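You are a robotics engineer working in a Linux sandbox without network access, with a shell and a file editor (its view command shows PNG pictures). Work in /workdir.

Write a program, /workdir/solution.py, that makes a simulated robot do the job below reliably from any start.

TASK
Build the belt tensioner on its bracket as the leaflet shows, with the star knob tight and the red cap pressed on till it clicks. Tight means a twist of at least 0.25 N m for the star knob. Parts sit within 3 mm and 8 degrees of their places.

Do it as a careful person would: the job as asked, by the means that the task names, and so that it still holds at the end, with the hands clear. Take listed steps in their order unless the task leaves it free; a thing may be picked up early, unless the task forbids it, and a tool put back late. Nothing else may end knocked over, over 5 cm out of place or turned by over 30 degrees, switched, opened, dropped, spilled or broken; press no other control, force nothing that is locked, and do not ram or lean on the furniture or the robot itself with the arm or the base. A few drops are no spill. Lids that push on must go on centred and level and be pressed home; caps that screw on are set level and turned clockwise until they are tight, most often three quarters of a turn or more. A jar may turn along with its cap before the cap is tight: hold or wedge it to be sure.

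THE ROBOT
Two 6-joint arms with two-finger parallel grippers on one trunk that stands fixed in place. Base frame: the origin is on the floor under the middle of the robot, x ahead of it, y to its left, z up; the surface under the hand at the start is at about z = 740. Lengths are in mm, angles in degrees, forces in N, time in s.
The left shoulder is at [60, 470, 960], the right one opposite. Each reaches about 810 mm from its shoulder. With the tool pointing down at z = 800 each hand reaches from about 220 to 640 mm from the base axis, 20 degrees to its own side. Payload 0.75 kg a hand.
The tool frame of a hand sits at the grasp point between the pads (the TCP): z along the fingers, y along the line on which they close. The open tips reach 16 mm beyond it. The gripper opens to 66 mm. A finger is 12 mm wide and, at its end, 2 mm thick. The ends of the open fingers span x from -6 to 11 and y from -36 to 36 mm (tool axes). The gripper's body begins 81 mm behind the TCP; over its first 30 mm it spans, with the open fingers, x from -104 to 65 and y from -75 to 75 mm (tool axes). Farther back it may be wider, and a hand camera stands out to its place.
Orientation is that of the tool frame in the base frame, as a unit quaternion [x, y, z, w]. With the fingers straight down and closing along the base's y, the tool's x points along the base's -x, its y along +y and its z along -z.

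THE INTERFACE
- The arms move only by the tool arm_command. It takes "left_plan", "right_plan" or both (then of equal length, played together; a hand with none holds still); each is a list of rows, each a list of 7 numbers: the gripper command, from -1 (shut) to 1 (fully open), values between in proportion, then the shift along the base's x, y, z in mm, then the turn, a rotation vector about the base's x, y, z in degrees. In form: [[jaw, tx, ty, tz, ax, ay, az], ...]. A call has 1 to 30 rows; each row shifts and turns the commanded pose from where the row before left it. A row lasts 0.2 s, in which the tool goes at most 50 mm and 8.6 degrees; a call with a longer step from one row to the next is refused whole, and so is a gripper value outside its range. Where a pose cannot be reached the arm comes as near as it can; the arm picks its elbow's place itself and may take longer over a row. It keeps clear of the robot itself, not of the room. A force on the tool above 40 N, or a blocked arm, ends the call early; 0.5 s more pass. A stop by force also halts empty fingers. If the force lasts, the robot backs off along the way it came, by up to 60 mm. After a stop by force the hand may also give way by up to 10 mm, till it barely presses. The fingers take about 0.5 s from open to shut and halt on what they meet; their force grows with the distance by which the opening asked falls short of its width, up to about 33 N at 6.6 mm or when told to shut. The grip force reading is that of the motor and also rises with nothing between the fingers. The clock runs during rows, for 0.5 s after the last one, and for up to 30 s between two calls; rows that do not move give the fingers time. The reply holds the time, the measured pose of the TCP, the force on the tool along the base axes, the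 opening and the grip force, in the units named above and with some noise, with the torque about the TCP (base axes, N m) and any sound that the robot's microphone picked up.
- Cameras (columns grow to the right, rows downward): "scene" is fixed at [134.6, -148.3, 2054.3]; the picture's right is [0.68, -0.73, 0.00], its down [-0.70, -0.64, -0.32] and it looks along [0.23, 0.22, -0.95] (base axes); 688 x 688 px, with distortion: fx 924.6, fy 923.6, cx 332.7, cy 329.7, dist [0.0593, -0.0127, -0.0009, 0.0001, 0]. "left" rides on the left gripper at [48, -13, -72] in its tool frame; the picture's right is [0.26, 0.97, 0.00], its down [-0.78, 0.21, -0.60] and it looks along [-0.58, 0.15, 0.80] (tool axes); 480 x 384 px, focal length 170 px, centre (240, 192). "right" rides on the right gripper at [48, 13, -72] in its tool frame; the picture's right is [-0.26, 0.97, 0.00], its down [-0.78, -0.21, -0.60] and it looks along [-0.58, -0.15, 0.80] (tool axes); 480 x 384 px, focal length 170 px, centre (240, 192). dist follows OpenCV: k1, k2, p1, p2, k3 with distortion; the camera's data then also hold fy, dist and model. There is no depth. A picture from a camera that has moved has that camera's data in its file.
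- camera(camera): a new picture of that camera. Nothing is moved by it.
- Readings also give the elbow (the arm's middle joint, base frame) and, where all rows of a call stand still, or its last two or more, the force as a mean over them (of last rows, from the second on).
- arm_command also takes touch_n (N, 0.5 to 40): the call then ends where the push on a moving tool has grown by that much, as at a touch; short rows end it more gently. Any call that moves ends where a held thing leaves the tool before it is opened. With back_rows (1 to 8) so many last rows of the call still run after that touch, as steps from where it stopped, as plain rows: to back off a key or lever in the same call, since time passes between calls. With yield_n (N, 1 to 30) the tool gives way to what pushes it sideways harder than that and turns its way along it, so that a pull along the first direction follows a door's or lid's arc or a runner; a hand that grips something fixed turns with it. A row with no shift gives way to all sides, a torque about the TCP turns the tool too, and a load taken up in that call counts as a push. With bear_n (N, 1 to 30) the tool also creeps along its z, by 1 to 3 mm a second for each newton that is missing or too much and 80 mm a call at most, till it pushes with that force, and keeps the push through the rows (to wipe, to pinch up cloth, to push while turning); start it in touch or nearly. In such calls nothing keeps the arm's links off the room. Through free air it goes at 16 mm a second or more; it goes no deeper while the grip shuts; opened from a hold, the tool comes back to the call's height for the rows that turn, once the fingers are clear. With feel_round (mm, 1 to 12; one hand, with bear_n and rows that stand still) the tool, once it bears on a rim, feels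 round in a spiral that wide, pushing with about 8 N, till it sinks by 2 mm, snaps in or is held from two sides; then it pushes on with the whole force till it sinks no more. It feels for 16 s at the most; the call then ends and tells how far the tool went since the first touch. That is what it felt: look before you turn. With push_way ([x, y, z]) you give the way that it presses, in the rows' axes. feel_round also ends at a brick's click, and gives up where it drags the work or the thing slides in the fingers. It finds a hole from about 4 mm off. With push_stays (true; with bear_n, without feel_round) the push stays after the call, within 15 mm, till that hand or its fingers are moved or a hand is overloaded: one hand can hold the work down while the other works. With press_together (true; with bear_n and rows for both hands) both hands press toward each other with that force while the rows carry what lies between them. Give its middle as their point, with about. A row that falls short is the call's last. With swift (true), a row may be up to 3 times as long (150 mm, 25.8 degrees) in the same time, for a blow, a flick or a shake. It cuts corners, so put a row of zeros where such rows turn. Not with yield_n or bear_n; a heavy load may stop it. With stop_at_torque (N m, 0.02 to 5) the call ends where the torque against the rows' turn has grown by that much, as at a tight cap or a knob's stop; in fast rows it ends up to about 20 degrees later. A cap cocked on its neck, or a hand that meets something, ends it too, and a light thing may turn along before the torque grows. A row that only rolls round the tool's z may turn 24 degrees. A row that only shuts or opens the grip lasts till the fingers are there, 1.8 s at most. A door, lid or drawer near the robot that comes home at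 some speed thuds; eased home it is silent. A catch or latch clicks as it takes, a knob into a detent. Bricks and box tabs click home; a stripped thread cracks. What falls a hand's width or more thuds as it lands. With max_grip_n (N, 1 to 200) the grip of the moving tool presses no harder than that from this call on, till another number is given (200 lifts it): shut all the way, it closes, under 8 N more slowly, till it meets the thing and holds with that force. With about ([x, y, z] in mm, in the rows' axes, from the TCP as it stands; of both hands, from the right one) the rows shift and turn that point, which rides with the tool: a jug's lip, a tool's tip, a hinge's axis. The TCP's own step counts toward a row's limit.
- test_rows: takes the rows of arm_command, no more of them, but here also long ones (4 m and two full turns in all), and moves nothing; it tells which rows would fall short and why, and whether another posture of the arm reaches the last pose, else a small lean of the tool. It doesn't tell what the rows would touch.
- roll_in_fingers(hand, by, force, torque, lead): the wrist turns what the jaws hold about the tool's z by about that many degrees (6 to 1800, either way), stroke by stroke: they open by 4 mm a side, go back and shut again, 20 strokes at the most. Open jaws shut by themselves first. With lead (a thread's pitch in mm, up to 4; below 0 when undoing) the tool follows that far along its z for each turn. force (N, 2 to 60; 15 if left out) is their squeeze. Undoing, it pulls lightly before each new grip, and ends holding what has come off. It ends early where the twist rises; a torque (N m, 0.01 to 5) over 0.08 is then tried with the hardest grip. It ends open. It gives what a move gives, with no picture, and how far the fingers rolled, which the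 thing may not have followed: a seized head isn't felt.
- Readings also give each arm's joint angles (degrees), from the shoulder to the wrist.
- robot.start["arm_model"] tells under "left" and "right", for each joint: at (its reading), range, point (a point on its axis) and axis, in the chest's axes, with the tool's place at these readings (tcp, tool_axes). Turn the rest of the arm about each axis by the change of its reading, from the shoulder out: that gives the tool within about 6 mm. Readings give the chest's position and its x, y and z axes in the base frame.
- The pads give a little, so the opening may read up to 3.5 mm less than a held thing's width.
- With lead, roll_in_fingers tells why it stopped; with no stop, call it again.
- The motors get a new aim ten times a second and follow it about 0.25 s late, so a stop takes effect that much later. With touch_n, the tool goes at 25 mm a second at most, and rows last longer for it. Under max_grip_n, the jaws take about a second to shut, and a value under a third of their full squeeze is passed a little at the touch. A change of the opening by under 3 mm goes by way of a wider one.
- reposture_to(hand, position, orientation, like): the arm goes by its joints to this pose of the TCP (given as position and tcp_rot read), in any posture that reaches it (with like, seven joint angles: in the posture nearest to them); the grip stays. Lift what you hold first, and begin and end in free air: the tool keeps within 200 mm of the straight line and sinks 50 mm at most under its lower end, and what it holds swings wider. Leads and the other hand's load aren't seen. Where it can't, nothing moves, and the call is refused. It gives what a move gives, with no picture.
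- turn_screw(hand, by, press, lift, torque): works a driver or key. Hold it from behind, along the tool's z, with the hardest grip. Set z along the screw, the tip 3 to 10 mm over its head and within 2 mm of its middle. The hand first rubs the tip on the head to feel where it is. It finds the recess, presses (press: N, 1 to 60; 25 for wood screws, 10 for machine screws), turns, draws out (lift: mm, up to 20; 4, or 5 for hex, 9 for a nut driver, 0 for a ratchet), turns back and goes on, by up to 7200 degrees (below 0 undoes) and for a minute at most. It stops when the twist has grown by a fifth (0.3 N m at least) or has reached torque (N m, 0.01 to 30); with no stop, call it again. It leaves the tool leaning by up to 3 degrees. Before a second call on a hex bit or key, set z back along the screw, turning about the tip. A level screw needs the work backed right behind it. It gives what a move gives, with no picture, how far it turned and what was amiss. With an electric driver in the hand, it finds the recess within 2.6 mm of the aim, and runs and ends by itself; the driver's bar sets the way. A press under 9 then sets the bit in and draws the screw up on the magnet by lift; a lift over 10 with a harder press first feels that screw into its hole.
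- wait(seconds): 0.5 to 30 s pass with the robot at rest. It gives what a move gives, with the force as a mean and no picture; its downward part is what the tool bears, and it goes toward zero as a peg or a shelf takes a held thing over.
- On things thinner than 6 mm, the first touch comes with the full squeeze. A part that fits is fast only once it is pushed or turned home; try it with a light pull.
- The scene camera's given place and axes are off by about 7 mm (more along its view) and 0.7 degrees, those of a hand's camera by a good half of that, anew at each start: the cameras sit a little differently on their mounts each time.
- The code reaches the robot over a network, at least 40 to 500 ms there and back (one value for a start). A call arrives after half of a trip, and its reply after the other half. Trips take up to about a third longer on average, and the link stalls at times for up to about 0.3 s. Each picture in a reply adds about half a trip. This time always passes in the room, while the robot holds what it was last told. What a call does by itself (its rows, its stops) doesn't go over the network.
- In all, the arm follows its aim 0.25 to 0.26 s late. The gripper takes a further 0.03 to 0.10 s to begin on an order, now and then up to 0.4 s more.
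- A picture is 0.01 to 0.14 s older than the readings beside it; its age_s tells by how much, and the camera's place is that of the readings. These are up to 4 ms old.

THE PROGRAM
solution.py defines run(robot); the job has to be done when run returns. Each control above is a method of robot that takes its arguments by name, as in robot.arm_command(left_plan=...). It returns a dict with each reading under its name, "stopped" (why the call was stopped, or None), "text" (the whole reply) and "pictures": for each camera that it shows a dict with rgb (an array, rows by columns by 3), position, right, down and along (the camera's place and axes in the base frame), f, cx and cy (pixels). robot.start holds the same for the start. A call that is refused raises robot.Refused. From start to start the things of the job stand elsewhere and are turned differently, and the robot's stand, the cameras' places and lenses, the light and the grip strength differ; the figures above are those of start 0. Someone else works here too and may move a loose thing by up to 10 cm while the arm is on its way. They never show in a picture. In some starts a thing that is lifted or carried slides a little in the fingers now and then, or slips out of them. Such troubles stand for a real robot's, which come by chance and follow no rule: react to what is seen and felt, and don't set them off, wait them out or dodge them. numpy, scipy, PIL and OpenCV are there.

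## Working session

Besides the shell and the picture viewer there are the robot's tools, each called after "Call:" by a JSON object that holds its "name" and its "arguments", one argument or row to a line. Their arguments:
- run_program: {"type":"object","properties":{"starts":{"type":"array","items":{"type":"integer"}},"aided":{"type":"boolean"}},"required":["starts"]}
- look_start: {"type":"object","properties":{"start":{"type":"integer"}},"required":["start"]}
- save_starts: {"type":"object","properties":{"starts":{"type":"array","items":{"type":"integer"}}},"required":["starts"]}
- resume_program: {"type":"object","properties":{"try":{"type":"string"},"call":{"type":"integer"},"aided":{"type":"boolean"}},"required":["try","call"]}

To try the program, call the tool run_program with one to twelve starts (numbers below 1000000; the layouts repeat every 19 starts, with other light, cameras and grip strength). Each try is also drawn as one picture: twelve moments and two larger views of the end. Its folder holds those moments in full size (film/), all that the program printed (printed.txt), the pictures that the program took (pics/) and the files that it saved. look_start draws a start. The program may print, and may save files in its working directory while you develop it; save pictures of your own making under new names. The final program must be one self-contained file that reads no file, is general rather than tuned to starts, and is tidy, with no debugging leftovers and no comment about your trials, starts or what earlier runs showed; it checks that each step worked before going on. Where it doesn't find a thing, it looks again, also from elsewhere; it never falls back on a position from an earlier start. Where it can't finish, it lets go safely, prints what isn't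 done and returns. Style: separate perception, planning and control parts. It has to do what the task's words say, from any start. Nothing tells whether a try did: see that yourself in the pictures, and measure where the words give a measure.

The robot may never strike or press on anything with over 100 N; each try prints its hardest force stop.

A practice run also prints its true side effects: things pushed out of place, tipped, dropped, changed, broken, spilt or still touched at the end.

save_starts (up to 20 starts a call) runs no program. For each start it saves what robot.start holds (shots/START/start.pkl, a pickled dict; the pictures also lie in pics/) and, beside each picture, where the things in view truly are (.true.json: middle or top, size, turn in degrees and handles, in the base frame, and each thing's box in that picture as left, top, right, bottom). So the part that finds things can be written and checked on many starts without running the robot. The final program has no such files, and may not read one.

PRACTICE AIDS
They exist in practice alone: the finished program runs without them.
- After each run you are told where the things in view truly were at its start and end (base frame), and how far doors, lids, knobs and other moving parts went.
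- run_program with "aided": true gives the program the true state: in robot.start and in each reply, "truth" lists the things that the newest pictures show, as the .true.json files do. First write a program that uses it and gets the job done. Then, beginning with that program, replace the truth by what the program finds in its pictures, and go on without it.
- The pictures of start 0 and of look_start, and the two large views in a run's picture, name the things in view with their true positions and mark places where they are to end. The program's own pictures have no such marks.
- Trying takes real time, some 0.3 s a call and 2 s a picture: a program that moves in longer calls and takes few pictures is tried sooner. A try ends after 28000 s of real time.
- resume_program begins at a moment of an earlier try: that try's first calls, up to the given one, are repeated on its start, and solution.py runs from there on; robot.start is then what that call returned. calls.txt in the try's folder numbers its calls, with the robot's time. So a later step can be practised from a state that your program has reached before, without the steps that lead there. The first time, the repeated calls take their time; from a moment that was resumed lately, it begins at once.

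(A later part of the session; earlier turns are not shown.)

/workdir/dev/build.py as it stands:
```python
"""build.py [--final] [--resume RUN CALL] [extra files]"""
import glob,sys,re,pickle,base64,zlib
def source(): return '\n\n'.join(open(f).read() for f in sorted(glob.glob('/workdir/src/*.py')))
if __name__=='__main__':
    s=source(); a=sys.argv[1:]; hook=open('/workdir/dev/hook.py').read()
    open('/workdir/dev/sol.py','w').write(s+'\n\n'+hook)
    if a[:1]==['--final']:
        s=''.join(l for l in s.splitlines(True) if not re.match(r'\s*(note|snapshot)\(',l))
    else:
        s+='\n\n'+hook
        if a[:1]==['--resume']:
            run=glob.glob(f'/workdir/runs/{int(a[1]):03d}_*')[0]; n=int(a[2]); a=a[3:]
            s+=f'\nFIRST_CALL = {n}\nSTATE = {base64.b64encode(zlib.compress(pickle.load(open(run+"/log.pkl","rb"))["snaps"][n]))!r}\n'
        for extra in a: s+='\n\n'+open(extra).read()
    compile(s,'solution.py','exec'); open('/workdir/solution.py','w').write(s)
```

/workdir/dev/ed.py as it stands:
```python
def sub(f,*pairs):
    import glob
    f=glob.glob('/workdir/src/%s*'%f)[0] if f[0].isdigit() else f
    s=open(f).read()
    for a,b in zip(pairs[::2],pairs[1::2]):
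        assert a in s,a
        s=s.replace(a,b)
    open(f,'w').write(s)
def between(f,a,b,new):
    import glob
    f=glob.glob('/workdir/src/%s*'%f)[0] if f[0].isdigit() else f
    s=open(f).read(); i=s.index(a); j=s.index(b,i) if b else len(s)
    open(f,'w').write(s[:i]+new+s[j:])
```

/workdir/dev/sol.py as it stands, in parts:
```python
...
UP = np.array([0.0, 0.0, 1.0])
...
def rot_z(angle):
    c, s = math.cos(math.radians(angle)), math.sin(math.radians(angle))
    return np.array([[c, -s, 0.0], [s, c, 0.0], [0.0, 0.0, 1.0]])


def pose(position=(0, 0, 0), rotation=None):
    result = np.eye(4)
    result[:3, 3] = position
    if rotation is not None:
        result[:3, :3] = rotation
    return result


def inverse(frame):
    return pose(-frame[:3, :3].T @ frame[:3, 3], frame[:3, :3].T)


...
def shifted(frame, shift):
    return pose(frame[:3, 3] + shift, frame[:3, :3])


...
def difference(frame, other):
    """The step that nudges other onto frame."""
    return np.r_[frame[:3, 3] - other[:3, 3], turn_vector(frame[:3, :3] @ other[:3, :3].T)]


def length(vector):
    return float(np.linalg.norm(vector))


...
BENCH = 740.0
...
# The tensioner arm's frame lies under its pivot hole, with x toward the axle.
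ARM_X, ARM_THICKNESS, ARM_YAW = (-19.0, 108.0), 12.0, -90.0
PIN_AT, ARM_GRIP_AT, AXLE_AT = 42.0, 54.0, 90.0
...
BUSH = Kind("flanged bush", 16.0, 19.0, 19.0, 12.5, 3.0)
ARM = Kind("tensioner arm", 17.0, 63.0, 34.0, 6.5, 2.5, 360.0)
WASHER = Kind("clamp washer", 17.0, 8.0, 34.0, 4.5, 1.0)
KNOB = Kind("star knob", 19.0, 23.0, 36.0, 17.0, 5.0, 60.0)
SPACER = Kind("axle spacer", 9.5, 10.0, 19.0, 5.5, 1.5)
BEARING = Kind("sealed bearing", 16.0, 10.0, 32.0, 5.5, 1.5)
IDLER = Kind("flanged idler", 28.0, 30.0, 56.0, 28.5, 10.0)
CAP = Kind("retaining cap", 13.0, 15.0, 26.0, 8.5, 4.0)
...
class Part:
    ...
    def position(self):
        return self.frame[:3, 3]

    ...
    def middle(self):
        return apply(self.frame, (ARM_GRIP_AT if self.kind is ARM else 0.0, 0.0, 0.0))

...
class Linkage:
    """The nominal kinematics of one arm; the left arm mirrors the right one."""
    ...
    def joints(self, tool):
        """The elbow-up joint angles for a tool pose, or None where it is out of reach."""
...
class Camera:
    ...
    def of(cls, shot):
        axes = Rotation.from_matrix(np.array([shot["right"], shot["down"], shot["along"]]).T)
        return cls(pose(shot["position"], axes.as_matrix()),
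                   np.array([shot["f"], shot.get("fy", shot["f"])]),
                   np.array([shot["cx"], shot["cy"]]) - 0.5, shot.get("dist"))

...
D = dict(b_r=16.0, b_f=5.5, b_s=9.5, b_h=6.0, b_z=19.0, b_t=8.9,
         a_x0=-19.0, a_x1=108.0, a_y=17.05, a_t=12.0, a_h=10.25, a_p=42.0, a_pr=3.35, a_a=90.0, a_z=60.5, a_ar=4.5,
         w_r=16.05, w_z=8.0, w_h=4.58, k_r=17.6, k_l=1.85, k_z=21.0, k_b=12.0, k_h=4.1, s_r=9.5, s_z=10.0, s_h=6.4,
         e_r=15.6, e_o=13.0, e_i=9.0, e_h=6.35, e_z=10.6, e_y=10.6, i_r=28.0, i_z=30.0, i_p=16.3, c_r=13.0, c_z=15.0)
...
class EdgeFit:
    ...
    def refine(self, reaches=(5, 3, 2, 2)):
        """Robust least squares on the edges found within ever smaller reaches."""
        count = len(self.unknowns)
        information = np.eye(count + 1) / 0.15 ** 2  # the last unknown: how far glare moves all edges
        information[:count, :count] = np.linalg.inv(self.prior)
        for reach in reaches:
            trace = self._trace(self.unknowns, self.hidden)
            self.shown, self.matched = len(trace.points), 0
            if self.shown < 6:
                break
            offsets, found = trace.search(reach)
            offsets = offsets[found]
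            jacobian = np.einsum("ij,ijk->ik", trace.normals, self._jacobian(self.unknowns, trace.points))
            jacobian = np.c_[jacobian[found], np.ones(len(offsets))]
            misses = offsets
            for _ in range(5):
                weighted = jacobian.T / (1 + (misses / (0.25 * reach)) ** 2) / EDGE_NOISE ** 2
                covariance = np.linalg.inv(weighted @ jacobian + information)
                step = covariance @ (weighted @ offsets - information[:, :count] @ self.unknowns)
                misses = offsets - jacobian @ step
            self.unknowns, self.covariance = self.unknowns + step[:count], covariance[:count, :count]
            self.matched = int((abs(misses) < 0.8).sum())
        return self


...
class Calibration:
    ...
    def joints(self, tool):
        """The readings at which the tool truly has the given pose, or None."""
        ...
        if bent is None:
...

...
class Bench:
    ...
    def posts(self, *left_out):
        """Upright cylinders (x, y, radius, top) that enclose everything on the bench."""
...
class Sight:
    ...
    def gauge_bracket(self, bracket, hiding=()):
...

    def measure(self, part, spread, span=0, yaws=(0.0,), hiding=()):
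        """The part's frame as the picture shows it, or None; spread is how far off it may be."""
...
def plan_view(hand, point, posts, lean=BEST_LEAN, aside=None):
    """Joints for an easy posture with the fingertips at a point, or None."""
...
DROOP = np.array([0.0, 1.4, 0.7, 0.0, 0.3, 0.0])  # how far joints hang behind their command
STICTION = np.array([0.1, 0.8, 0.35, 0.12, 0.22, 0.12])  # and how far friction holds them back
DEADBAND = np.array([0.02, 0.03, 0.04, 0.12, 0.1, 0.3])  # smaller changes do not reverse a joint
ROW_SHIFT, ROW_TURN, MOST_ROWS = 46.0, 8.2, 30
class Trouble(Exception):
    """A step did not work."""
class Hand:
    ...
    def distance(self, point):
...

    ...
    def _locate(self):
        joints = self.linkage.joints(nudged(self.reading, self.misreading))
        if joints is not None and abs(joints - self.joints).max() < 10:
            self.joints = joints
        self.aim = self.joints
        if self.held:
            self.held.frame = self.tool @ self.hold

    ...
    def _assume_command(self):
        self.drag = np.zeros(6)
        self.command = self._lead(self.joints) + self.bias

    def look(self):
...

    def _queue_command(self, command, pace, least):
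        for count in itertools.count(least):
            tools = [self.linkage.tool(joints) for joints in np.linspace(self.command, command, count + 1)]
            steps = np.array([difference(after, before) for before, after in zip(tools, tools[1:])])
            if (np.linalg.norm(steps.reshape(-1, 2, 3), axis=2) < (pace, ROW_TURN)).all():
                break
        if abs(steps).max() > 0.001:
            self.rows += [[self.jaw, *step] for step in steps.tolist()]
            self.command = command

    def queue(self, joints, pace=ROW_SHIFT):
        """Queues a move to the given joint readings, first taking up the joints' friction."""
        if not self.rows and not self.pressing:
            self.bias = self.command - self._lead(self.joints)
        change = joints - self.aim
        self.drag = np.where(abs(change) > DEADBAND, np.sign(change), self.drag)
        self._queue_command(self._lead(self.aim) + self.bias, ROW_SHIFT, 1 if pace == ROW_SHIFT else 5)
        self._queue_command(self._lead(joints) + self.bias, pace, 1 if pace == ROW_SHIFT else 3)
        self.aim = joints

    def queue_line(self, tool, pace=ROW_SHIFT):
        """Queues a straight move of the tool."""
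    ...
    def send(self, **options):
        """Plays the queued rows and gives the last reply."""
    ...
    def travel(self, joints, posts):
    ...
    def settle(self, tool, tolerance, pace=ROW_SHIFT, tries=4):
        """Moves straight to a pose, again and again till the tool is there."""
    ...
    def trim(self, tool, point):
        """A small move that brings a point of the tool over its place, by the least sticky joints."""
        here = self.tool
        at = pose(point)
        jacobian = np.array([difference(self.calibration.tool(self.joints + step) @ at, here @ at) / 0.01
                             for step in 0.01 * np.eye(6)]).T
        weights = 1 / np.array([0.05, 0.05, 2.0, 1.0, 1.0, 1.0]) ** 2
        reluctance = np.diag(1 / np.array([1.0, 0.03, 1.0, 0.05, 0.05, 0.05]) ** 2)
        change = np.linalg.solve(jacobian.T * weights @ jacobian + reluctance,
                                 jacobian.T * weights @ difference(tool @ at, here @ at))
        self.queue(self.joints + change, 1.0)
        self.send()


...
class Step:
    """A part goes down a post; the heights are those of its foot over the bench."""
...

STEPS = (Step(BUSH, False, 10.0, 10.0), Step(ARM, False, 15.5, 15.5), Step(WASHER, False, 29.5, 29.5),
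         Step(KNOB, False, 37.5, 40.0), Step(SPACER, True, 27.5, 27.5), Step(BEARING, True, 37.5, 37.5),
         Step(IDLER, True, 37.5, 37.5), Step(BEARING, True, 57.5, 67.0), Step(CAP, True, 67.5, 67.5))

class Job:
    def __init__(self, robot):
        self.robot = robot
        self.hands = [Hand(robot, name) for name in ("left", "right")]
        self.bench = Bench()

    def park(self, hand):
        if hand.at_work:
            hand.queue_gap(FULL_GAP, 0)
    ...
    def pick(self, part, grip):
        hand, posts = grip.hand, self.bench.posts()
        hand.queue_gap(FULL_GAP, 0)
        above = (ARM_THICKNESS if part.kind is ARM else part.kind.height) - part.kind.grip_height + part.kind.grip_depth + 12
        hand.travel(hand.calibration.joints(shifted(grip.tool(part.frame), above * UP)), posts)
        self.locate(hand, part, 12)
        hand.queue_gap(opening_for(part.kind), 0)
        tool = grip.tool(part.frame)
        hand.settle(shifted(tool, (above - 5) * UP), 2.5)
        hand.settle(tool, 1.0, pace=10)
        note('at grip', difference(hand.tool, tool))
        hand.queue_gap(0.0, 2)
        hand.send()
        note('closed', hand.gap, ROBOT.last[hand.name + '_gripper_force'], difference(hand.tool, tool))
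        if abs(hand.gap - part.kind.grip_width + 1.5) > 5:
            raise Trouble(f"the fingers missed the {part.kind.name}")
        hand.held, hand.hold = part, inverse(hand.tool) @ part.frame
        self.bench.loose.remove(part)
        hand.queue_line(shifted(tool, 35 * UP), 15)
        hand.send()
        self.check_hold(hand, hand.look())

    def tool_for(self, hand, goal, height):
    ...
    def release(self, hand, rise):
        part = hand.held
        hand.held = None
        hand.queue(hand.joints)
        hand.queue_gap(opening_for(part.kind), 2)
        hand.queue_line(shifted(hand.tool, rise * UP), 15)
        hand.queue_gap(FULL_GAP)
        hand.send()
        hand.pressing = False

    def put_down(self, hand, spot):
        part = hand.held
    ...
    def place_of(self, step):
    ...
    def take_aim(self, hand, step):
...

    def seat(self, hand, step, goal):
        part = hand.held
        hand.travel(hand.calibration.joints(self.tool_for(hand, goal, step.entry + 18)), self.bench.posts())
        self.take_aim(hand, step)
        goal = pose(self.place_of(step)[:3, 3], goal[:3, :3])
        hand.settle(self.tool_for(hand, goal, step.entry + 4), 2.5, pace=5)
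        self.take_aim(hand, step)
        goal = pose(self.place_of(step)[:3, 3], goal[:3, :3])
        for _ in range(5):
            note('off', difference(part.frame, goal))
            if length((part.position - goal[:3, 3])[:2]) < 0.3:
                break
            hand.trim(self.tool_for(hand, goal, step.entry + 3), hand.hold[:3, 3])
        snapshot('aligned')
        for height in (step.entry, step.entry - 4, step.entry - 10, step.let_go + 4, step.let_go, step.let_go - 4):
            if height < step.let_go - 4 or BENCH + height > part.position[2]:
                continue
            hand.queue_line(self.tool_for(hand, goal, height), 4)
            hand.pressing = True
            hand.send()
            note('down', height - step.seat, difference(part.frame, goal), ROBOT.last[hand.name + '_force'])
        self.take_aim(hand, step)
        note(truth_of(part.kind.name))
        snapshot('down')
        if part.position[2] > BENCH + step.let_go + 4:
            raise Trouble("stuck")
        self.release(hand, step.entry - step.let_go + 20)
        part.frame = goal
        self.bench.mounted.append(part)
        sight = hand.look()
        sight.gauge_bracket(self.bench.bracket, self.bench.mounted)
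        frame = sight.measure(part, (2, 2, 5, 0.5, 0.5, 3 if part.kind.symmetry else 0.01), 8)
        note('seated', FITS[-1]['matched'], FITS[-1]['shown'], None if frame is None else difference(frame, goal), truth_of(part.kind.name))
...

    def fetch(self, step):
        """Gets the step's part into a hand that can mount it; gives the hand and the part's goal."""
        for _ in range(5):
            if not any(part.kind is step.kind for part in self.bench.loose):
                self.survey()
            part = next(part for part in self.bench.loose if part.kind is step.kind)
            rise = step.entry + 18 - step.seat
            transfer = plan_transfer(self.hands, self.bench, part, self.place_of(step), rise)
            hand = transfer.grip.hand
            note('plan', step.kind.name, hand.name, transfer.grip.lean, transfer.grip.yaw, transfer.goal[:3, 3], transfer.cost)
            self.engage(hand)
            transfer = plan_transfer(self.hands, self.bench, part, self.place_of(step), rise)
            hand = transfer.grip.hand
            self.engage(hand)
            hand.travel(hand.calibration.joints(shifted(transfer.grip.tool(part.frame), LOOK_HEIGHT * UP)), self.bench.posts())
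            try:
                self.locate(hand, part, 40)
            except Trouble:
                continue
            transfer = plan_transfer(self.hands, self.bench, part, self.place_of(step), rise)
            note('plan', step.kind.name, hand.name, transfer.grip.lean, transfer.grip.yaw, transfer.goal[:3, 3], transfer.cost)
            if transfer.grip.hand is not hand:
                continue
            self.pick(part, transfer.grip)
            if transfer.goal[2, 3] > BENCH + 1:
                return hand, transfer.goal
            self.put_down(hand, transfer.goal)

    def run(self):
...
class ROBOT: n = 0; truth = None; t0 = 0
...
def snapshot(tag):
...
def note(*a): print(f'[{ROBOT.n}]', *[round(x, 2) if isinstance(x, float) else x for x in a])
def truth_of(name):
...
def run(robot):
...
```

```bash
cd /workdir && ls runs | tail -2; head -5 runs/010_start10/calls.txt | cut -c1-150; cut -c1-200 runs/011*/printed.txt
```

```text
010_start10
011_start10
1 2.7 s arm_command
2 6.2 s arm_command
3 6.6 s camera
4 11.6 s arm_command
5 11.9 s camera
move c [ 0.00  0.00  0.80  0.00  0.00  0.00] q [ 0.06  0.06  0.51  0.27 -0.02 -0.35] p [-3.00  0.70 -3.40] 69.2
rest c [ 0.00  0.00  0.80  0.00  0.00  0.00] q [ 0.06  0.05  0.60  0.35 -0.08 -0.45] p [-3.20  0.90 -3.70] 70.2
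rest c [ 0.00  0.00  0.80  0.00  0.00  0.00] q [ 0.01  0.13  0.57  0.61 -0.04 -0.70] p [-3.10  0.90 -4.20] 71.3
     mis [ 0.95 -0.50  0.79  0.11  0.02 -0.08]
move c [ 0.00  0.00  0.00  0.00  0.00  0.00] q [-0.04  0.24  0.11  0.35  0.42 -0.36] p [-2.20  0.40 -3.10] 73.3
rest c [ 0.00  0.00  0.00  0.00  0.00  0.00] q [-0.06  0.26  0.05  0.33  0.45 -0.34] p [-2.00  0.40 -3.10] 74.3
rest c [ 0.00  0.00  0.00  0.00  0.00  0.00] q [-0.01  0.23  0.13  0.28  0.24 -0.32] p [-1.90  0.30 -3.10] 75.4
     mis [ 0.84 -0.90  0.79  0.03  0.02 -0.09]
move c [ 0.00  0.00  0.80  0.00  0.00  0.00] q [-0.01  0.23  1.08  0.48 -0.24 -0.53] p [-5.00  2.90 -8.10] 79.8
rest c [ 0.00  0.00  0.80  0.00  0.00  0.00] q [-0.01  0.26  1.02  0.35 -0.12 -0.40] p [-5.10  3.00 -8.30] 80.8
rest c [ 0.00  0.00  0.80  0.00  0.00  0.00] q [-0.01  0.25  1.09  0.40 -0.17 -0.46] p [-5.30  3.10 -8.50] 81.9
     mis [ 1.46 -0.66  0.72 -0.00 -0.05 -0.06]
move c [ 0.00  0.00  0.00  0.00  0.00  0.00] q [-0.01  0.30  0.25  0.31  0.29 -0.12] p [-2.80  0.70 -4.50] 86.3
rest c [ 0.00  0.00  0.00  0.00  0.00  0.00] q [-0.06  0.33  0.20  0.36  0.22 -0.47] p [-2.10  0.90 -4.40] 87.3
rest c [ 0.00  0.00  0.00  0.00  0.00  0.00] q [-0.06  0.34  0.20  0.38  0.21 -0.48] p [-2.10  0.90 -4.50] 88.4
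     mis [ 1.42 -0.91  0.88  0.10 -0.06 -0.08]
move c [ 0.40  0.00  0.00  0.00  0.00  0.00] q [ 0.19  0.40  0.11  0.40  0.17 -0.26] p [-3.20 -1.30 -4.50] 90.4
rest c [ 0.40  0.00  0.00  0.00  0.00  0.00] q [ 0.24  0.37  0.19  0.35 -0.04 -0.24] p [-3.10 -1.40 -4.50] 91.4
rest c [ 0.40  0.00  0.00  0.00  0.00  0.00] q [ 0.24  0.38  0.19  0.36 -0.05 -0.25] p [-3.10 -1.40 -4.60] 92.5
     mis [ 1.11 -0.93  0.99  0.09  0.05 -0.02]
move c [ 0.00  0.00  0.00  0.00  0.00  0.00] q [ 0.10  0.38  0.14  0.19  0.04 -0.32] p [-2.20 -0.20 -4.50] 94.5
rest c [ 0.00  0.00  0.00  0.00  0.00  0.00] q [ 0.09  0.38  0.15  0.21  0.03 -0.36] p [-2.20 -0.10 -4.60] 95.5
rest c [ 0.00  0.00  0.00  0.00  0.00  0.00] q [ 0.09  0.39  0.16  0.23  0.02 -0.37] p [-2.20 -0.10 -4.70] 96.6
     mis [ 1.42 -0.68  0.57 -0.00 -0.02 -0.02]
move c [ 0.00  0.30  0.00  0.00  0.00  0.00] q [ 0.07  0.39  0.23  0.76 -0.16 -0.93] p [-2.00 -0.60 -4.50] 98.6
rest c [ 0.00  0.30  0.00  0.00  0.00  0.00] q [ 0.04  0.39  0.28  0.83 -0.18 -1.03] p [-2.00 -0.30 -4.70] 99.7
rest c [ 0.00  0.30  0.00  0.00  0.00  0.00] q [ 0.09  0.40  0.23  0.42 -0.18 -0.49] p [-2.00 -0.20 -4.90] 100.7
     mis [ 1.13 -0.57  0.57 -0.04 -0.02 -0.18]
move c [ 0.00  0.30  0.00  0.00  0.00  0.00] q [ 0.03  0.44  0.27  0.77 -0.12 -0.98] p [-2.20 -0.10 -5.30] 102.3
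rest c [ 0.00  0.30  0.00  0.00  0.00  0.00] q [ 0.02  0.45  0.29  0.80 -0.13 -1.02] p [-2.20  0.00 -5.40] 103.4
rest c [ 0.00  0.30  0.00  0.00  0.00  0.00] q [ 0.01  0.46  0.31  0.83 -0.15 -1.07] p [-2.20  0.10 -5.60] 104.4
     mis [ 1.56 -0.65  0.48  0.05  0.01  0.01]
move c [ 0.00  0.30  0.00  0.00  0.00  0.00] q [ 0.01  0.46  0.36  0.88 -0.19 -1.13] p [-2.30  0.20 -5.80] 106.0
rest c [ 0.00  0.30  0.00  0.00  0.00  0.00] q [-0.02  0.50  0.36  0.89 -0.25 -1.02] p [-2.00  0.50 -6.20] 107.1
rest c [ 0.00  0.30  0.00  0.00  0.00  0.00] q [-0.02  0.51  0.36  0.90 -0.26 -1.04] p [-2.00  0.50 -6.30] 108.1
     mis [ 1.29 -0.81  0.68  0.09  0.01 -0.11]
== call 68 real 53s: end
                                                                                                                                                                                                        
```

```bash
cd /workdir && cat > dev/an7.py <<'EOF'
import sys,glob; sys.path.insert(0,'/workdir/dev')
from sol import *
np.set_printoptions(floatmode='fixed',sign=' ',formatter={'float':lambda x:'%5.2f'%x})
L=pickle.load(open(glob.glob(f'runs/011_*')[0]+'/log.pkl','rb'))['log']; h='left'
lk=Linkage((60,470,960)); q0=None
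for n,name,k,o,H in L:
    if name=='arm_command': last=o
    if name=='camera':
        q=lk.joints(Camera.of(o['pictures'][h]).frame@inverse(lk.mount)); c=H[h]['command']; j=np.delete(last[h+'_joint angles'],2)
        if q0 is None: q0,c0,j0=q,c,j
        print(n,'c',c-c0,'cam',q-q0,'j',j-j0,last['left_force'])
print([l for l in L if l[1]=='arm_command'][-1][3]['text'])
L=pickle.load(open('runs/008_start9/log.pkl','rb')); q0=None
for n,t,k,o,c in L:
    if n=='camera' and t in('ini','tiny','slow'):
        q=lk.joints(Camera.of(o['pictures'][h]).frame@inverse(lk.mount)); c=lk.joints(pose(*c[h])); j=np.delete(o[h+'_joint angles'],2)
        if q0 is None: q0,c0,j0=q,c,j
        print(t,'c',c-c0,'cam',q-q0,'j',j-j0)
EOF
python3 dev/an7.py
```

```text
36 c [ 0.00  0.00  0.00  0.00  0.00  0.00] cam [ 0.00  0.00  0.00  0.00  0.00  0.00] j [ 0.00  0.00  0.00  0.00  0.00  0.00] [0.6, -0.4, 1.5]
40 c [ 0.00  0.00 -0.80  0.00  0.00  0.00] cam [ 0.01  0.12 -0.46 -0.19  0.26  0.29] j [-0.10  0.00 -0.40 -0.20  0.30  0.20] [-4.4, 1.9, 0.1]
44 c [ 0.00  0.00  0.00  0.00  0.00  0.00] cam [-0.05  0.17  0.47 -0.00 -0.20  0.04] j [-0.10  0.10  0.60  0.00 -0.20  0.00] [1.5, -0.9, -0.4]
48 c [ 0.00  0.00 -0.80  0.00  0.00  0.00] cam [-0.04  0.27 -0.51 -0.30  0.24  0.27] j [-0.10  0.20 -0.30 -0.20  0.20  0.10] [-3.1, 1.5, 1.1]
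52 c [ 0.40  0.00 -0.80  0.00  0.00  0.00] cam [ 0.26  0.28 -0.50 -0.34  0.03  0.64] j [ 0.20  0.20 -0.30 -0.20  0.00  0.50] [-0.7, 1.2, 0.2]
56 c [ 0.00  0.00 -0.80  0.00  0.00  0.00] cam [ 0.06  0.34 -0.47 -0.18 -0.02  0.18] j [ 0.00  0.20 -0.30 -0.20  0.00  0.10] [-1.2, -0.2, 0.1]
60 c [ 0.00  0.30 -0.80  0.00  0.00  0.00] cam [ 0.03  0.32 -0.33  0.22 -0.15 -0.28] j [ 0.00  0.30 -0.30  0.30 -0.10 -0.40] [-1.3, 0.2, 1.3]
64 c [ 0.00  0.30 -0.80  0.00  0.00  0.00] cam [-0.01  0.43 -0.38  0.26 -0.15 -0.33] j [-0.10  0.30 -0.30  0.30 -0.10 -0.40] [-0.1, 0.2, 0.3]
68 c [ 0.00  0.30 -0.80  0.00  0.00  0.00] cam [-0.03  0.47 -0.36  0.27 -0.16 -0.33] j [-0.10  0.30 -0.20  0.30 -0.20 -0.40] [-0.9, -0.6, 0.4]
time_s: 108.1
left_position: [516.3, 107.8, 824.3]
left_tcp_rot: [0.78, -0.549, 0.258, 0.155]
left_force: [-0.9, -0.6, 0.4]
left_mean force: [-1.01, 0.18, 0.7]
left_moment: [0.03, 0.02, -0.03]
left_finger_gap: 19.0
left_gripper_force: 33.0
left_joint angles: [32.1, 39.0, 0.0, 84.9, 37.8, 31.6, 113.4]
left_elbow: [260.7, 344.7, 1158.1]
right_position: [360.1, -522.8, 1068.8]
right_tcp_rot: [0.575, 0.818, 0.002, 0.002]
right_force: [-0.3, 0.0, 0.0]
right_mean force: [0.19, 0.19, -0.06]
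right_moment: [0.02, 0.01, -0.03]
right_finger_gap: 66.2
right_gripper_force: 0.0
right_joint angles: [-10.0, -10.5, 0.0, 100.0, 0.1, 90.2, 60.1]
right_elbow: [63.6, -470.4, 1263.4]
left joints allow a turn about the tool's z of: [290.0, -60.0]
chest position: [0.1, 0.0, 960.1]
chest axes: [[1.0, 0.0, 0.0], [0.0, 1.0, 0.0], [0.0, 0.0, 1.0]]
ini c [ 0.00  0.00  0.00  0.00  0.00  0.00] cam [ 0.00  0.00  0.00  0.00  0.00  0.00] j [ 0.00  0.00  0.00  0.00  0.00  0.00]
tiny c [ 0.04  0.00 -0.00  0.12  0.10  0.00] cam [-0.03  0.13 -0.15 -0.02  0.05 -0.01] j [ 0.00  0.10  0.00  0.00  0.00  0.00]
tiny c [ 0.08  0.00 -0.00  0.24  0.20  0.00] cam [-0.02  0.31 -0.35  0.11  0.07  0.00] j [ 0.00  0.30 -0.30  0.10  0.00  0.00]
tiny c [ 0.12  0.00 -0.00  0.36  0.30  0.00] cam [-0.01  0.33 -0.37  0.11  0.08  0.02] j [ 0.00  0.30 -0.30  0.20  0.00  0.00]
tiny c [ 0.16  0.00 -0.00  0.48  0.40  0.00] cam [ 0.04  0.37 -0.40  0.14  0.08  0.00] j [ 0.00  0.30 -0.30  0.20  0.00  0.00]
tiny c [ 0.20  0.00  0.00  0.60  0.50  0.00] cam [ 0.09  0.41 -0.45  0.21  0.10  0.08] j [ 0.10  0.40 -0.30  0.30  0.00  0.10]
tiny c [ 0.24  0.00  0.00  0.72  0.60  0.00] cam [ 0.17  0.45 -0.47  0.27  0.10  0.15] j [ 0.20  0.40 -0.40  0.30  0.00  0.20]
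tiny c [ 0.28  0.00 -0.00  0.84  0.70  0.00] cam [ 0.24  0.45 -0.46  0.29  0.11  0.15] j [ 0.20  0.40 -0.40  0.30  0.10  0.20]
tiny c [ 0.32  0.00 -0.00  0.96  0.80  0.00] cam [ 0.26  0.62 -0.63  0.39  0.62  0.18] j [ 0.20  0.60 -0.60  0.40  0.60  0.20]
tiny c [ 0.36  0.00 -0.00  1.08  0.90  0.00] cam [ 0.26  0.66 -0.72  0.98  0.65  0.18] j [ 0.20  0.60 -0.60  1.00  0.60  0.20]
tiny c [ 0.40  0.00 -0.00  1.20  1.00  0.00] cam [ 0.27  0.65 -0.66  0.98  0.58  0.18] j [ 0.20  0.60 -0.60  1.00  0.50  0.20]
tiny c [ 0.44  0.00  0.00  1.32  1.10  0.00] cam [ 0.37  0.67 -0.48  0.99  0.52  0.16] j [ 0.40  0.60 -0.40  1.00  0.50  0.20]
tiny c [ 0.48  0.00 -0.00  1.44  1.20  0.00] cam [ 0.37  0.67 -0.46  1.00  0.54  0.16] j [ 0.40  0.60 -0.40  1.00  0.50  0.20]
slow c [ 0.98 -0.60  0.60  2.44  2.20  1.00] cam [ 0.77  0.67 -0.09  2.16  1.64  0.72] j [ 0.80  0.70 -0.10  2.20  1.60  0.70]
slow c [ 1.48 -1.20  1.20  3.44  3.20  2.00] cam [ 1.36  0.63  0.21  3.25  2.91  1.88] j [ 1.40  0.60  0.30  3.30  2.90  1.90]
slow c [ 1.98 -1.80  1.80  4.44  4.20  3.00] cam [ 1.98  0.53  0.63  4.47  3.85  3.10] j [ 1.90  0.50  0.70  4.50  3.80  3.10]
slow c [ 2.48 -2.40  2.40  5.44  5.20  4.00] cam [ 2.44 -0.41  1.64  5.13  4.65  3.64] j [ 2.40 -0.40  1.70  5.20  4.60  3.60]
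slow c [ 1.98 -1.50  1.80  4.44  4.20  3.00] cam [ 2.07 -0.46  1.38  4.67  3.85  3.00] j [ 2.10 -0.50  1.50  4.70  4.00  3.10]
slow c [ 1.48 -0.60  1.20  3.44  3.20  2.00] cam [ 1.53 -0.46  1.08  3.43  2.81  1.97] j [ 1.50 -0.50  1.10  3.50  2.80  2.00]
slow c [ 0.98  0.30  0.60  2.44  2.20  1.00] cam [ 1.04  0.48  0.61  2.64  2.09  0.81] j [ 1.10  0.40  0.70  2.70  2.00  0.80]
slow c [ 0.48  1.20 -0.00  1.44  1.20  0.00] cam [ 0.51  1.71 -0.57  1.58  1.48  0.33] j [ 0.50  1.70 -0.50  1.60  1.50  0.30]
```

```bash
cd /workdir && python3 - <<'EOF'
import sys; sys.path.insert(0,'dev')
from ed import *
sub('70',"STICTION = np.array([0.1, 0.8, 0.35, 0.12, 0.22, 0.12])","STICTION = np.array([0.08, 0.85, 0.3, 0.12, 0.2, 0.12])",
"DEADBAND = np.array([0.02, 0.03, 0.04, 0.12, 0.1, 0.3])  # smaller changes do not reverse a joint","TAKE_UP = np.array([0.12, 0.15, 0.45, 0.4, 0.5, 0.4])  # the turn over which friction builds up",
"""        change = joints - self.aim
        self.drag = np.where(abs(change) > DEADBAND, np.sign(change), self.drag)
""","""        self.drag = np.clip(self.drag + (joints - self.aim) / TAKE_UP, -1.0, 1.0)
""",", ROW_SHIFT, 1 if pace == ROW_SHIFT else 5)",", ROW_SHIFT)",", pace, 1 if pace == ROW_SHIFT else 3)",", pace)",
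"pace, least):\n        for count in itertools.count(least):","pace):\n        for count in itertools.count(1):",
"        self.aim = self.joints\n","        if not self.pressing:\n            self.aim = self.joints\n",
"        self.drag = np.zeros(6)\n        self.command","        self.aim, self.drag = self.joints, np.zeros(6)\n        self.command",
"self.queue(self.joints + change, 1.0)","self.queue(self.joints + change, 2.0)")
sub('80',"hand.settle(self.tool_for(hand, goal, step.entry + 4), 2.5, pace=5)","hand.settle(self.tool_for(hand, goal, step.entry + 5), 4.0, pace=8)",
"[:2]) < 0.3","[:2]) < 0.6","        hand.pressing = False\n","        hand.pressing = False\n        hand.aim = hand.joints\n")
between('80',"        for height in (step.entry, step","        self.take_aim(hand, step)\n        note(truth","""        self.lower(hand, goal, step.let_go)
""")
sub('80',"    def seat(self","""    def lower(self, hand, goal, height):
        part, floor = hand.held, BENCH + height
        level = shifted(hand.tool, np.r_[goal[:2, 3], 0.0] - part.position)
        steer, stalls = np.zeros(2), 0
        while part.position[2] > floor + 1.0 and stalls < 4:
            before = part.position[2]
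            aim = max(before - 6.0, floor - 2.0) - stalls
            hand.queue_line(shifted(level, np.r_[steer, aim]), 3)
            hand.pressing = True
            if stalls:
                for angle in range(0, 360, 60):
                    hand.queue_line(shifted(level, np.r_[steer, aim] + rot_z(angle)[:, 0] * (0.5 + 0.5 * stalls)))
                hand.queue_line(shifted(level, np.r_[steer, aim]))
            hand.send()
            steer = np.clip(steer + 0.5 * (goal[:2, 3] - part.position[:2]), -3.0, 3.0)
            stalls = stalls + 1 if before - part.position[2] < 1.0 else 0
            note('down', aim - goal[2, 3], difference(part.frame, goal), ROBOT.last[hand.name + '_force'])

    def seat(self""",
"        if part.position[2] > BENCH + step.let_go + 4:","        if part.kind in (KNOB, CAP):\n            raise Trouble('stop')\n        if part.position[2] > BENCH + step.let_go + 4:")
EOF
cat > dev/p.sh <<'EOF'
#!/bin/bash
# p.sh RUN : print log compactly
cat /workdir/runs/$(printf %03d $1)_*/printed.txt | sed 's/array//g; s/np.float64//g; s/  */ /g; s/\[ /[/g; s/ \]/]/g' | cut -c1-${2:-170} | grep -v '^ *$' | grep -v '^ [~^]'
EOF
chmod +x dev/p.sh; python3 dev/build.py --resume 10 3
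```

```text
(no output)
```

Call:
{"name": "resume_program", "arguments": {
  "try": "010_start10",
  "call": 3,
  "aided": true
}}

```text
start 10: the program ran to its end; ended at 201 s after 113 calls; force stops 0; side effects: tn washer is still touched; picture: runs/012_start10/film.png
truly, at the start (base frame, mm): flanged bush middle [637.0, 107.0, 750.0], turned 45.0 degrees; tensioner arm middle [576.0, 263.0, 771.0], turned -52.0 degrees; clamp washer middle [376.0, 118.0, 744.0], turned 156.0 degrees; axle spacer middle [444.0, -13.0, 745.0], turned -83.0 degrees; sealed bearing middle [349.0, -54.0, 745.0], turned -8.0 degrees; flanged idler middle [597.0, -97.0, 755.0], turned 65.0 degrees; sealed bearing middle [446.0, -105.0, 745.0], turned -38.0 degrees; star knob middle [469.0, 398.0, 752.0], turned -66.0 degrees; retaining cap middle [433.0, 41.0, 747.0], turned 54.0 degrees
truly, at the end (base frame, mm): tensioner arm middle [520.0, 51.0, 787.0], turned -90.0 degrees; clamp washer middle [521.0, 95.0, 774.0], turned 150.0 degrees; axle spacer middle [444.0, -13.0, 745.0], turned -83.0 degrees; sealed bearing middle [349.0, -54.0, 745.0], turned -8.0 degrees; flanged idler middle [597.0, -97.0, 755.0], turned 65.0 degrees; sealed bearing middle [446.0, -105.0, 745.0], turned -38.0 degrees; star knob middle [469.0, 398.0, 752.0], turned -66.0 degrees; retaining cap middle [433.0, 41.0, 747.0], turned 54.0 degrees; leaflet middle [828.0, -81.0, 873.0], turned -96.0 degrees
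```

```bash
cd /workdir && dev/p.sh 12 | grep -v -e plan -e calibrate -e 'bracket True'; tail -2 runs/012*/calls.txt
```

```text
== call 3 real 0s: flanged bush
[11] [0.28 0.32 -0.3 -0.86 0.18 5.56 0. -0.12 0.03 0. -0.22 0. -3.37 -2.96 1.17 0.1 0.1 -0.13 0.12 -0.03 0.15 0.56 -1.69 -0.37 0.08 -0. 0.09 0.02 -0.01 0.02]
[14] locate flanged bush 78 89 (([639.29, 105.33, 740.84]), ([-0.47, 1.21, 0.84, -0.05, -0.07, -0.])) [([637.0, 107.0, 750.0], [740.0, 759.0], 45.0, 0)]
[16] locate flanged bush 87 89 (([638.65, 105.63, 741.27]), ([-0.64, 0.29, 0.43, -0.05, -0.04, -0.])) [([637.0, 107.0, 750.0], [740.0, 759.0], 45.0, 0)]
[22] at grip [-0.21 0.48 -0.77 0.05 0.17 -0.15]
[23] closed 19.0 33.3 [-0. 0.68 -0.66 -0. 0.23 0.1]
[25] hold 59 63 [0.03 0.7 -0.59 -0.64 -0.43 0.] [0.06 0.09 0.34 0.38 0.42 0.01]
[27] hold 58 63 [-0.02 -0.09 -0.37 -0.18 0.01 -0.] [0.07 0.09 0.35 0.37 0.46 0.01]
[29] hold 57 62 [-0.02 -0.03 -0.13 -0.06 0. -0.] [0.07 0.09 0.36 0.37 0.47 0.01]
[29] off [3.18 0.29 41.36 -0.33 -0.35 0.46]
[30] off [1.45 0.98 38.51 -0.11 -0.1 0.31]
[31] off [-0.82 0.15 37.28 0.04 0.11 0.34]
[32] off [-1.02 0.61 36.76 0.19 0.13 0.36]
[33] off [-0.53 0.51 36.96 0.2 0.09 0.2]
== call 34 real 55s: aligned
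[35] down 31.4 [-0.68 -1.52 33.42 -0.27 -0.06 -0.06] [-3.0, 2.3, 1.4]
[36] down 27.42 [0.4 -0.43 29.72 -0.27 -0.05 -0.07] [-3.2, 1.5, 2.7]
[37] down 23.72 [1.28 -0.95 27.37 -0.49 -0.34 -0.09] [0.0, -0.5, 1.8]
[38] down 21.37 [1.07 0.02 25.35 -0.33 -0.24 0.14] [1.5, -1.0, 2.1]
[39] down 19.35 [0.34 0.5 21.75 -0.34 -0.24 0.13] [0.7, 0.0, 1.8]
[40] down 15.75 [0.13 0.85 18.03 -0.2 -0.17 0.29] [-0.6, 0.2, 2.3]
[41] down 12.03 [0.04 0.29 14.56 -0.33 -0.22 0.48] [-0.7, 0.2, 2.2]
[42] down 8.56 [0.33 0.28 11.96 -0.33 -0.22 0.48] [-1.0, -0.2, 2.6]
[43] down 5.96 [0.1 0.28 9.55 -0.31 -0.23 0.39] [-1.3, 0.2, 3.4]
[44] down 3.55 [0.09 0.47 7.56 -0.31 -0.23 0.38] [-0.7, 1.3, 3.5]
[45] down 1.56 [0.08 0.19 4.15 -0.18 -0.36 0.17] [-2.8, 2.0, 3.5]
[46] down -1.85 [-0.07 0.14 1.66 -0.29 -0.32 0.07] [-2.4, 2.0, 3.2]
[47] down -2.0 [-0.18 -0.15 0.65 -0.28 -0.29 0.13] [-2.5, 1.8, 2.7]
[48] hold 53 62 [-0.03 0.26 0.64 0.72 0.22 0.] [0.07 0.09 0.41 0.37 0.46 0.01]
[48] [([520.0, 95.0, 760.0], [750.0, 770.0], 31.0, 1)]
== call 48 real 85s: down
[50] seated 89 89 [-0.1 0.13 3.2 -0.05 -0.16 -0.] [([520.0, 95.0, 760.0], [750.0, 769.0], 31.0, 0)]
== call 50 real 92s: tensioner arm
[52] locate tensioner arm 175 178 (([551.05, 296.11, 741.56]), ([-2.25, 0.47, 1.56, 0.04, 0.08, 0.47])) [([576.0, 263.0, 771.0], [740.0, 803.0], -52.0, 0)]
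[54] locate tensioner arm 169 178 (([551.01, 295.9 , 741.63]), ([-0.04, -0.21, 0.07, -0.11, 0.06, -0.01])) [([576.0, 263.0, 771.0], [740.0, 803.0], -52.0, 0)]
[59] at grip [0.23 0.5 -0.75 0.12 -0.02 0.16]
[60] closed 33.6 33.5 [-0.48 0.44 -0.76 0.11 0.37 -0.01]
[62] hold 135 151 [-0.48 -0.02 -0.23 -0.13 0.34 0.14] [0.04 0.05 0.09 0.12 0.07 0.05]
[64] bracket False 40 40 [0.1 0.11 0.07 0. -0.02 -0.01]
[64] hold 131 150 [0. 0.04 -0.09 -0.08 -0.05 0.01] [0.03 0.05 0.09 0.11 0.1 0.04]
[66] hold 135 158 [0.14 0.19 -4.1 1.08 -0.22 -0.07] [0.04 0.06 0.1 0.12 0.1 0.05]
[66] off [2.45 -0.28 29.86 0.88 -0.09 0.2]
[67] off [1.78 -0.03 26.27 0.78 -0.14 0.28]
[68] off [-1.29 -0.05 24.05 1.22 0.11 0.39]
[69] off [-1.65 0.43 23.8 1.4 0.24 0.28]
[70] off [-0.63 -0.93 27.55 1.23 0.19 0.05]
== call 71 real 135s: aligned
[72] down 21.41 [0.34 0.79 24.31 1.06 0.09 0.23] [1.6, -1.2, 0.3]
[73] down 18.31 [-0.2 0.78 21. 1.04 0.07 0.14] [-0.9, 0.2, 0.9]
[74] down 15.0 [-1.35 1.8 15.83 1.32 0.47 0.13] [-8.9, 5.7, 1.2]
[75] down 9.83 [0.2 0.48 11.7 1.05 0.27 0.25] [-6.8, 4.9, 0.5]
[76] down 5.7 [0.65 0.08 8.22 1.07 0.25 0.17] [-7.1, 4.7, 2.0]
[77] down 2.22 [0.72 -0.47 5.34 0.96 0.16 0.1] [-3.8, 2.7, -0.6]
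[78] down -0.66 [0.61 -0.68 4.43 0.95 0.04 0.3] [-2.2, 2.8, 2.7]
[79] down -2.57 [0.62 -0.49 2.85 0.95 -0.06 0.57] [7.2, -3.9, -1.2]
[80] down -2.0 [0.63 -0.49 2.95 0.95 -0.06 0.57] [0.1, 1.1, -3.6]
[81] down -3.0 [0.74 -0.65 2.45 0.59 -0.2 0.59] [7.0, -2.7, 0.6]
[82] down -4.0 [0.49 -0.52 2.63 0.68 -0.27 0.69] [11.5, -8.9, -2.8]
[83] down -5.0 [0.65 -0.57 2.5 0.53 -0.33 0.37] [10.0, -6.9, -0.8]
[84] hold 147 157 [-0.13 0.11 0.1 0.13 0.29 0.04] [0.03 0.05 0.1 0.11 0.09 0.05]
[84] [([520.0, 50.0, 788.0], [755.0, 820.0], -90.0, 1)]
== call 84 real 177s: down
[86] seated 152 179 [-0.29 0.53 4.78 2.84 -0.03 0.7] [([520.0, 47.0, 788.0], [750.0, 826.0], -90.0, 6)]
== call 86 real 183s: clamp washer
[89] locate clamp washer 70 72 (([378.44, 117.58, 741.53]), ([-1.71, -1.23, 1.53, -0.02, -0.01, -0.])) [([376.0, 118.0, 744.0], [740.0, 748.0], 156.0, 0)]
[91] locate clamp washer 69 72 (([378.4 , 117.48, 742.4]), ([-0.04, -0.09, 0.87, -0.02, -0.01, -0.])) [([376.0, 118.0, 744.0], [740.0, 748.0], 156.0, 0)]
[95] at grip [-0.24 0.18 -0.41 0.22 0.05 -0.25]
[96] closed 32.9 33.4 [-0.03 1.08 -0.6 0.39 -0.07 0.14]
[98] hold 56 61 [0.19 1.73 -0.5 0.17 -1.19 0.] [0.07 0.1 0.35 1.44 1.34 0.01]
[100] hold 56 60 [-0.05 -0.1 0.09 -0.81 -0.49 0.] [0.07 0.1 0.34 1.5 1.36 0.01]
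[102] hold 61 61 [-0.06 -0.09 0.15 -1.58 0.45 -0.] [0.07 0.09 0.33 1.5 1.38 0.01]
[102] off [-0.22 -1.1 19.17 -1.88 0.49 -0.15]
[103] off [-0.02 -1.4 19.17 -1.88 0.49 -0.15]
[104] off [-0.42 -0.97 17.78 -1.77 0.5 -0.13]
[105] off [-0.51 0.35 15.39 -1.64 0.52 -0.22]
[106] off [-0.51 0.67 15.59 -1.5 0.54 -0.3]
== call 107 real 231s: aligned
[108] down 12.91 [1.41 -1.11 15.89 -1.9 0.37 -0.05] [-1.2, 0.5, 5.0]
[109] down 9.89 [-0.12 0.15 10.22 -1.85 0.16 -0.2] [0.7, -1.3, 1.6]
[110] down 4.22 [-0.32 0.13 5.42 -1.85 0.16 -0.2] [-0.3, 0.0, 2.3]
[111] down -0.58 [0.75 -0.23 3.36 -1.91 -0.08 -0.35] [-2.3, 1.7, 4.8]
[112] down -2.0 [0.87 -0.25 3.17 -2.06 -0.22 -0.17] [-1.8, 1.0, 7.0]
[113] down -3.0 [0.83 -0.35 3.1 -1.54 -0.07 0.09] [0.9, -3.3, 1.0]
[114] down -4.0 [0.67 -0.27 2.59 -1.87 -0.21 -0.] [5.7, -6.8, 0.9]
[115] down -5.0 [0.66 -0.18 2.61 -1.67 -0.23 0.18] [5.9, -8.9, 1.4]
[116] hold 58 59 [-0.04 -0.05 1.44 0.64 -0.65 0.] [0.06 0.09 0.32 1.5 1.35 0.01]
[116] [([521.0, 95.0, 774.0], [770.0, 778.0], 150.0, 0)]
== call 116 real 270s: down
Traceback (most recent call last):
 File "solution.py", line 1429, in run
 globals().get('experiment', Job.run)(JOB)
 File "solution.py", line 1378, in run
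 self.seat(hand, step, goal)
 File "solution.py", line 1333, in seat
 raise Trouble("stuck")
<run_path>.Trouble: stuck
== call 116 real 270s: end
115 200.3 s arm_command
116 200.7 s camera
```

```bash
cd /workdir && python3 - <<'EOF'
import sys; sys.path.insert(0,'dev')
from ed import *
sub('45',"a_t=12.0","a_t=13.6","a_z=60.5","a_z=62.2","/ 0.15 ** 2","/ 0.3 ** 2","w_r=16.05","w_r=16.3")
sub('20',"108.0), 12.0, -90.0","108.0), 13.6, -90.0")
between('80',"STEPS = (","class Job","""STEPS = (Step(BUSH, False, 10.0, 10.0), Step(ARM, False, 15.5, 15.5), Step(WASHER, False, 29.7, 29.7),
         Step(KNOB, False, 37.7, 39.0), Step(SPACER, True, 29.0, 29.0), Step(BEARING, True, 39.0, 39.0),
         Step(IDLER, True, 39.0, 39.0), Step(BEARING, True, 59.0, 68.0), Step(CAP, True, 69.0, 69.0))


""")
between('80',"    def lower(self","    def fetch","""    def lower(self, hand, goal, entry, floor):
        part = hand.held
        level = shifted(hand.tool, np.r_[goal[:2, 3], 0.0] - part.position)
        steer, stalls = 0.4 * (part.position[:2] - goal[:2, 3]), 0
        for _ in range(30):
            before, off = part.position[2], length(goal[:2, 3] - part.position[:2])
            if before < floor + (4.0 if stalls else 1.5) or stalls > 5:
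                break
            stride = 14.0 if before < entry - 5 and not stalls else 3.0 if before > entry + 1.5 and off > 1.0 else 8.0
            centre = np.r_[steer, max(before - stride, floor - 4.5) - 0.5 * stalls]
            hand.queue_line(shifted(level, centre), 3)
            hand.pressing = True
            if stalls:
                for angle in range(0, 360, 60):
                    hand.queue_line(shifted(level, centre + rot_z(angle)[:, 0] * (0.4 + 0.4 * stalls)))
                hand.queue_line(shifted(level, centre))
            hand.send()
            steer = np.clip(steer + 0.5 * (goal[:2, 3] - part.position[:2]), -4.0, 4.0)
            stalls = stalls + 1 if before - part.position[2] < 1.0 and stride > 3 else 0
            note('down', centre[2] - goal[2, 3], difference(part.frame, goal), ROBOT.last[hand.name + '_force'])

    def seat(self, hand, step, goal):
        part = hand.held
        hand.travel(hand.calibration.joints(self.tool_for(hand, goal, step.entry + 20)), self.bench.posts())
        self.take_aim(hand, step)
        goal = pose(self.place_of(step)[:3, 3], goal[:3, :3])
        hand.settle(self.tool_for(hand, goal, step.entry + 7), 5.0, pace=6)
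        self.take_aim(hand, step)
        goal = pose(self.place_of(step)[:3, 3], goal[:3, :3])
        note('off', difference(part.frame, goal))
        snapshot('aligned')
        self.lower(hand, goal, BENCH + step.entry, BENCH + step.let_go)
        if part.kind in (KNOB, CAP):
            self.take_aim(hand, step)
            note(truth_of(part.kind.name))
            raise Trouble('stop')
        snapshot('down')
        self.finish(hand, step, goal)

    def finish(self, hand, step, goal):
        part = hand.held
        if part.position[2] > BENCH + step.let_go + 5:
            raise Trouble("stuck")
        self.release(hand, step.entry - step.let_go + 20)
        part.frame = goal
        self.bench.mounted.append(part)
        inward = np.r_[(hand.linkage.shoulder - part.middle)[:2], 0.0] / hand.distance(part.middle)
        hand.travel(plan_view(hand, np.r_[part.middle[:2], BENCH + 115] + 100 * inward, self.bench.posts(), 20.0), self.bench.posts())
        sight = hand.look()
        sight.gauge_bracket(self.bench.bracket, self.bench.mounted)
        frame = sight.measure(part, (0.5, 0.5, 5, 5 if part.kind is ARM else 1, 1, 3 if part.kind.symmetry else 0.01), 8)
        note('seated', FITS[-1]['matched'], FITS[-1]['shown'], None if frame is None else difference(frame, goal), truth_of(part.kind.name))
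        if frame is not None and part.kind is ARM:
            part.frame = frame

""")
sub('80',"""        hand.settle(shifted(tool, (above - 5) * UP), 2.5)
        hand.settle(tool, 1.0, pace=10)""","""        hand.queue_line(shifted(tool, (above - 5) * UP))
        hand.settle(tool, 1.6, pace=10)""")
EOF
cat > dev/x2.py <<'EOF'
def experiment(job):
    hand=job.hands[0]; step=STEPS[2]
    job.finish(hand,step,job.place_of(step)); job.run()
EOF
python3 dev/build.py --resume 12 116 dev/x2.py
```

```text
(no output)
```

Call:
{"name": "resume_program", "arguments": {
  "try": "012_start10",
  "call": 116,
  "aided": true
}}

```text
start 10: the program ran to its end; ended at 263 s after 26 calls; force stops 0; side effects: tn knob is still touched; picture: runs/013_start10/film.png
truly, at the start (base frame, mm): flanged bush middle [637.0, 107.0, 750.0], turned 45.0 degrees; tensioner arm middle [576.0, 263.0, 771.0], turned -52.0 degrees; clamp washer middle [376.0, 118.0, 744.0], turned 156.0 degrees; axle spacer middle [444.0, -13.0, 745.0], turned -83.0 degrees; sealed bearing middle [349.0, -54.0, 745.0], turned -8.0 degrees; flanged idler middle [597.0, -97.0, 755.0], turned 65.0 degrees; sealed bearing middle [446.0, -105.0, 745.0], turned -38.0 degrees; star knob middle [469.0, 398.0, 752.0], turned -66.0 degrees; retaining cap middle [433.0, 41.0, 747.0], turned 54.0 degrees
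truly, at the end (base frame, mm): tensioner arm middle [520.0, 51.0, 787.0], turned -90.0 degrees; axle spacer middle [444.0, -13.0, 745.0], turned -83.0 degrees; sealed bearing middle [349.0, -54.0, 745.0], turned -8.0 degrees; flanged idler middle [597.0, -97.0, 755.0], turned 65.0 degrees; sealed bearing middle [446.0, -105.0, 745.0], turned -38.0 degrees; star knob middle [520.0, 95.0, 795.0], turned -115.0 degrees; retaining cap middle [433.0, 41.0, 747.0], turned 54.0 degrees; leaflet middle [828.0, -81.0, 873.0], turned -96.0 degrees
```

```bash
cd /workdir; dev/p.sh 13 | grep -v -e calibrate -e 'bracket True'
```

```text
[119] seated 65 72 [-0.23 0.62 1.57 -1.69 -0.95 -0.] [([521.0, 95.0, 774.0], [770.0, 778.0], 150.0, 0)]
== call 119 real 6s: star knob
[119] plan star knob left 27 180 [521.88 93.12 777.7] 0.21
[121] locate star knob 90 90 (([471.02, 395.11, 741.4]), ([-1.63, 3.5 , 1.4 , 0. , 0.04, -4.95])) [([469.0, 398.0, 752.0], [740.0, 763.0], -66.0, 0)]
[121] plan star knob left 27 0 [521.88 93.12 777.7] 0.21
[124] locate star knob 90 90 (([470.96, 395.26, 741.9]), ([-0.06, 0.15, 0.5 , -0.01, -0.02, 0.12])) [([469.0, 398.0, 752.0], [740.0, 763.0], -66.0, 0)]
[125] at grip [0.86 0.07 0.44 -0.01 0.14 -0.33]
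[126] closed 35.5 33.6 [3.07 0.04 0.65 0.02 -0.4 -0.01]
[128] hold 66 73 [3.11 -0.09 -0.42 0.18 -0.59 -0.52] [0.1 0.08 0.57 0.93 0.96 0.32]
[130] hold 65 73 [0.22 -0.17 -0.18 -0.37 -0.77 0.] [0.05 0.11 0.58 1. 0.93 0.33]
[132] hold 68 73 [-0.06 -0.07 -0.1 -0.26 0.14 -0.13] [0.05 0.12 0.53 1.04 0.89 0.32]
[132] off [1.3 0.66 12.89 -0.76 0.17 -0.14]
== call 132 real 31s: aligned
[133] down 9.89 [2.79 -0.42 12. -1.15 -0.06 -0.] [-1.7, 0.9, 3.2]
[134] down 9.0 [2.25 1.83 9.53 -0.81 -0.17 0.06] [4.0, -4.2, -0.9]
[135] down 6.53 [0.06 -0.15 6.48 -0.57 -0.41 -0.48] [-1.9, 3.1, 1.2]
[136] down -1.52 [0.47 -0.21 6.22 -0.49 -0.63 -0.35] [-7.2, 6.0, 11.7]
[137] down -2.28 [0.47 -0.3 6.22 -0.57 -0.65 -0.02] [-2.0, -0.6, 7.7]
[138] down -2.78 [0.53 -0.35 6.25 -0.51 -0.77 0.23] [-3.9, 3.2, 5.0]
[139] down -3.25 [0.48 -0.3 6.22 -0.62 -0.66 0.21] [1.5, -3.3, 5.0]
[140] down -3.78 [0.57 -0.26 6.11 -0.7 -0.65 0.07] [1.1, -2.8, 5.9]
[141] down -4.39 [0.67 -0.36 6.02 -0.73 -0.65 0.18] [1.5, -3.4, 4.0]
[142] hold 67 71 [-0.26 0.04 -0.38 0.17 0.4 -1.24] [0.05 0.11 0.52 1.01 0.87 0.33]
[142] [([520.0, 95.0, 795.0], [783.0, 806.0], -115.0, 0)]
Traceback (most recent call last):
 File "solution.py", line 1434, in run
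 globals().get('experiment', Job.run)(JOB)
 File "solution.py", line 1447, in experiment
 job.finish(hand,step,job.place_of(step)); job.run()
 File "solution.py", line 1383, in run
 self.seat(hand, step, goal)
 File "solution.py", line 1329, in seat
 raise Trouble('stop')
<run_path>.Trouble: stop
== call 142 real 55s: end
```

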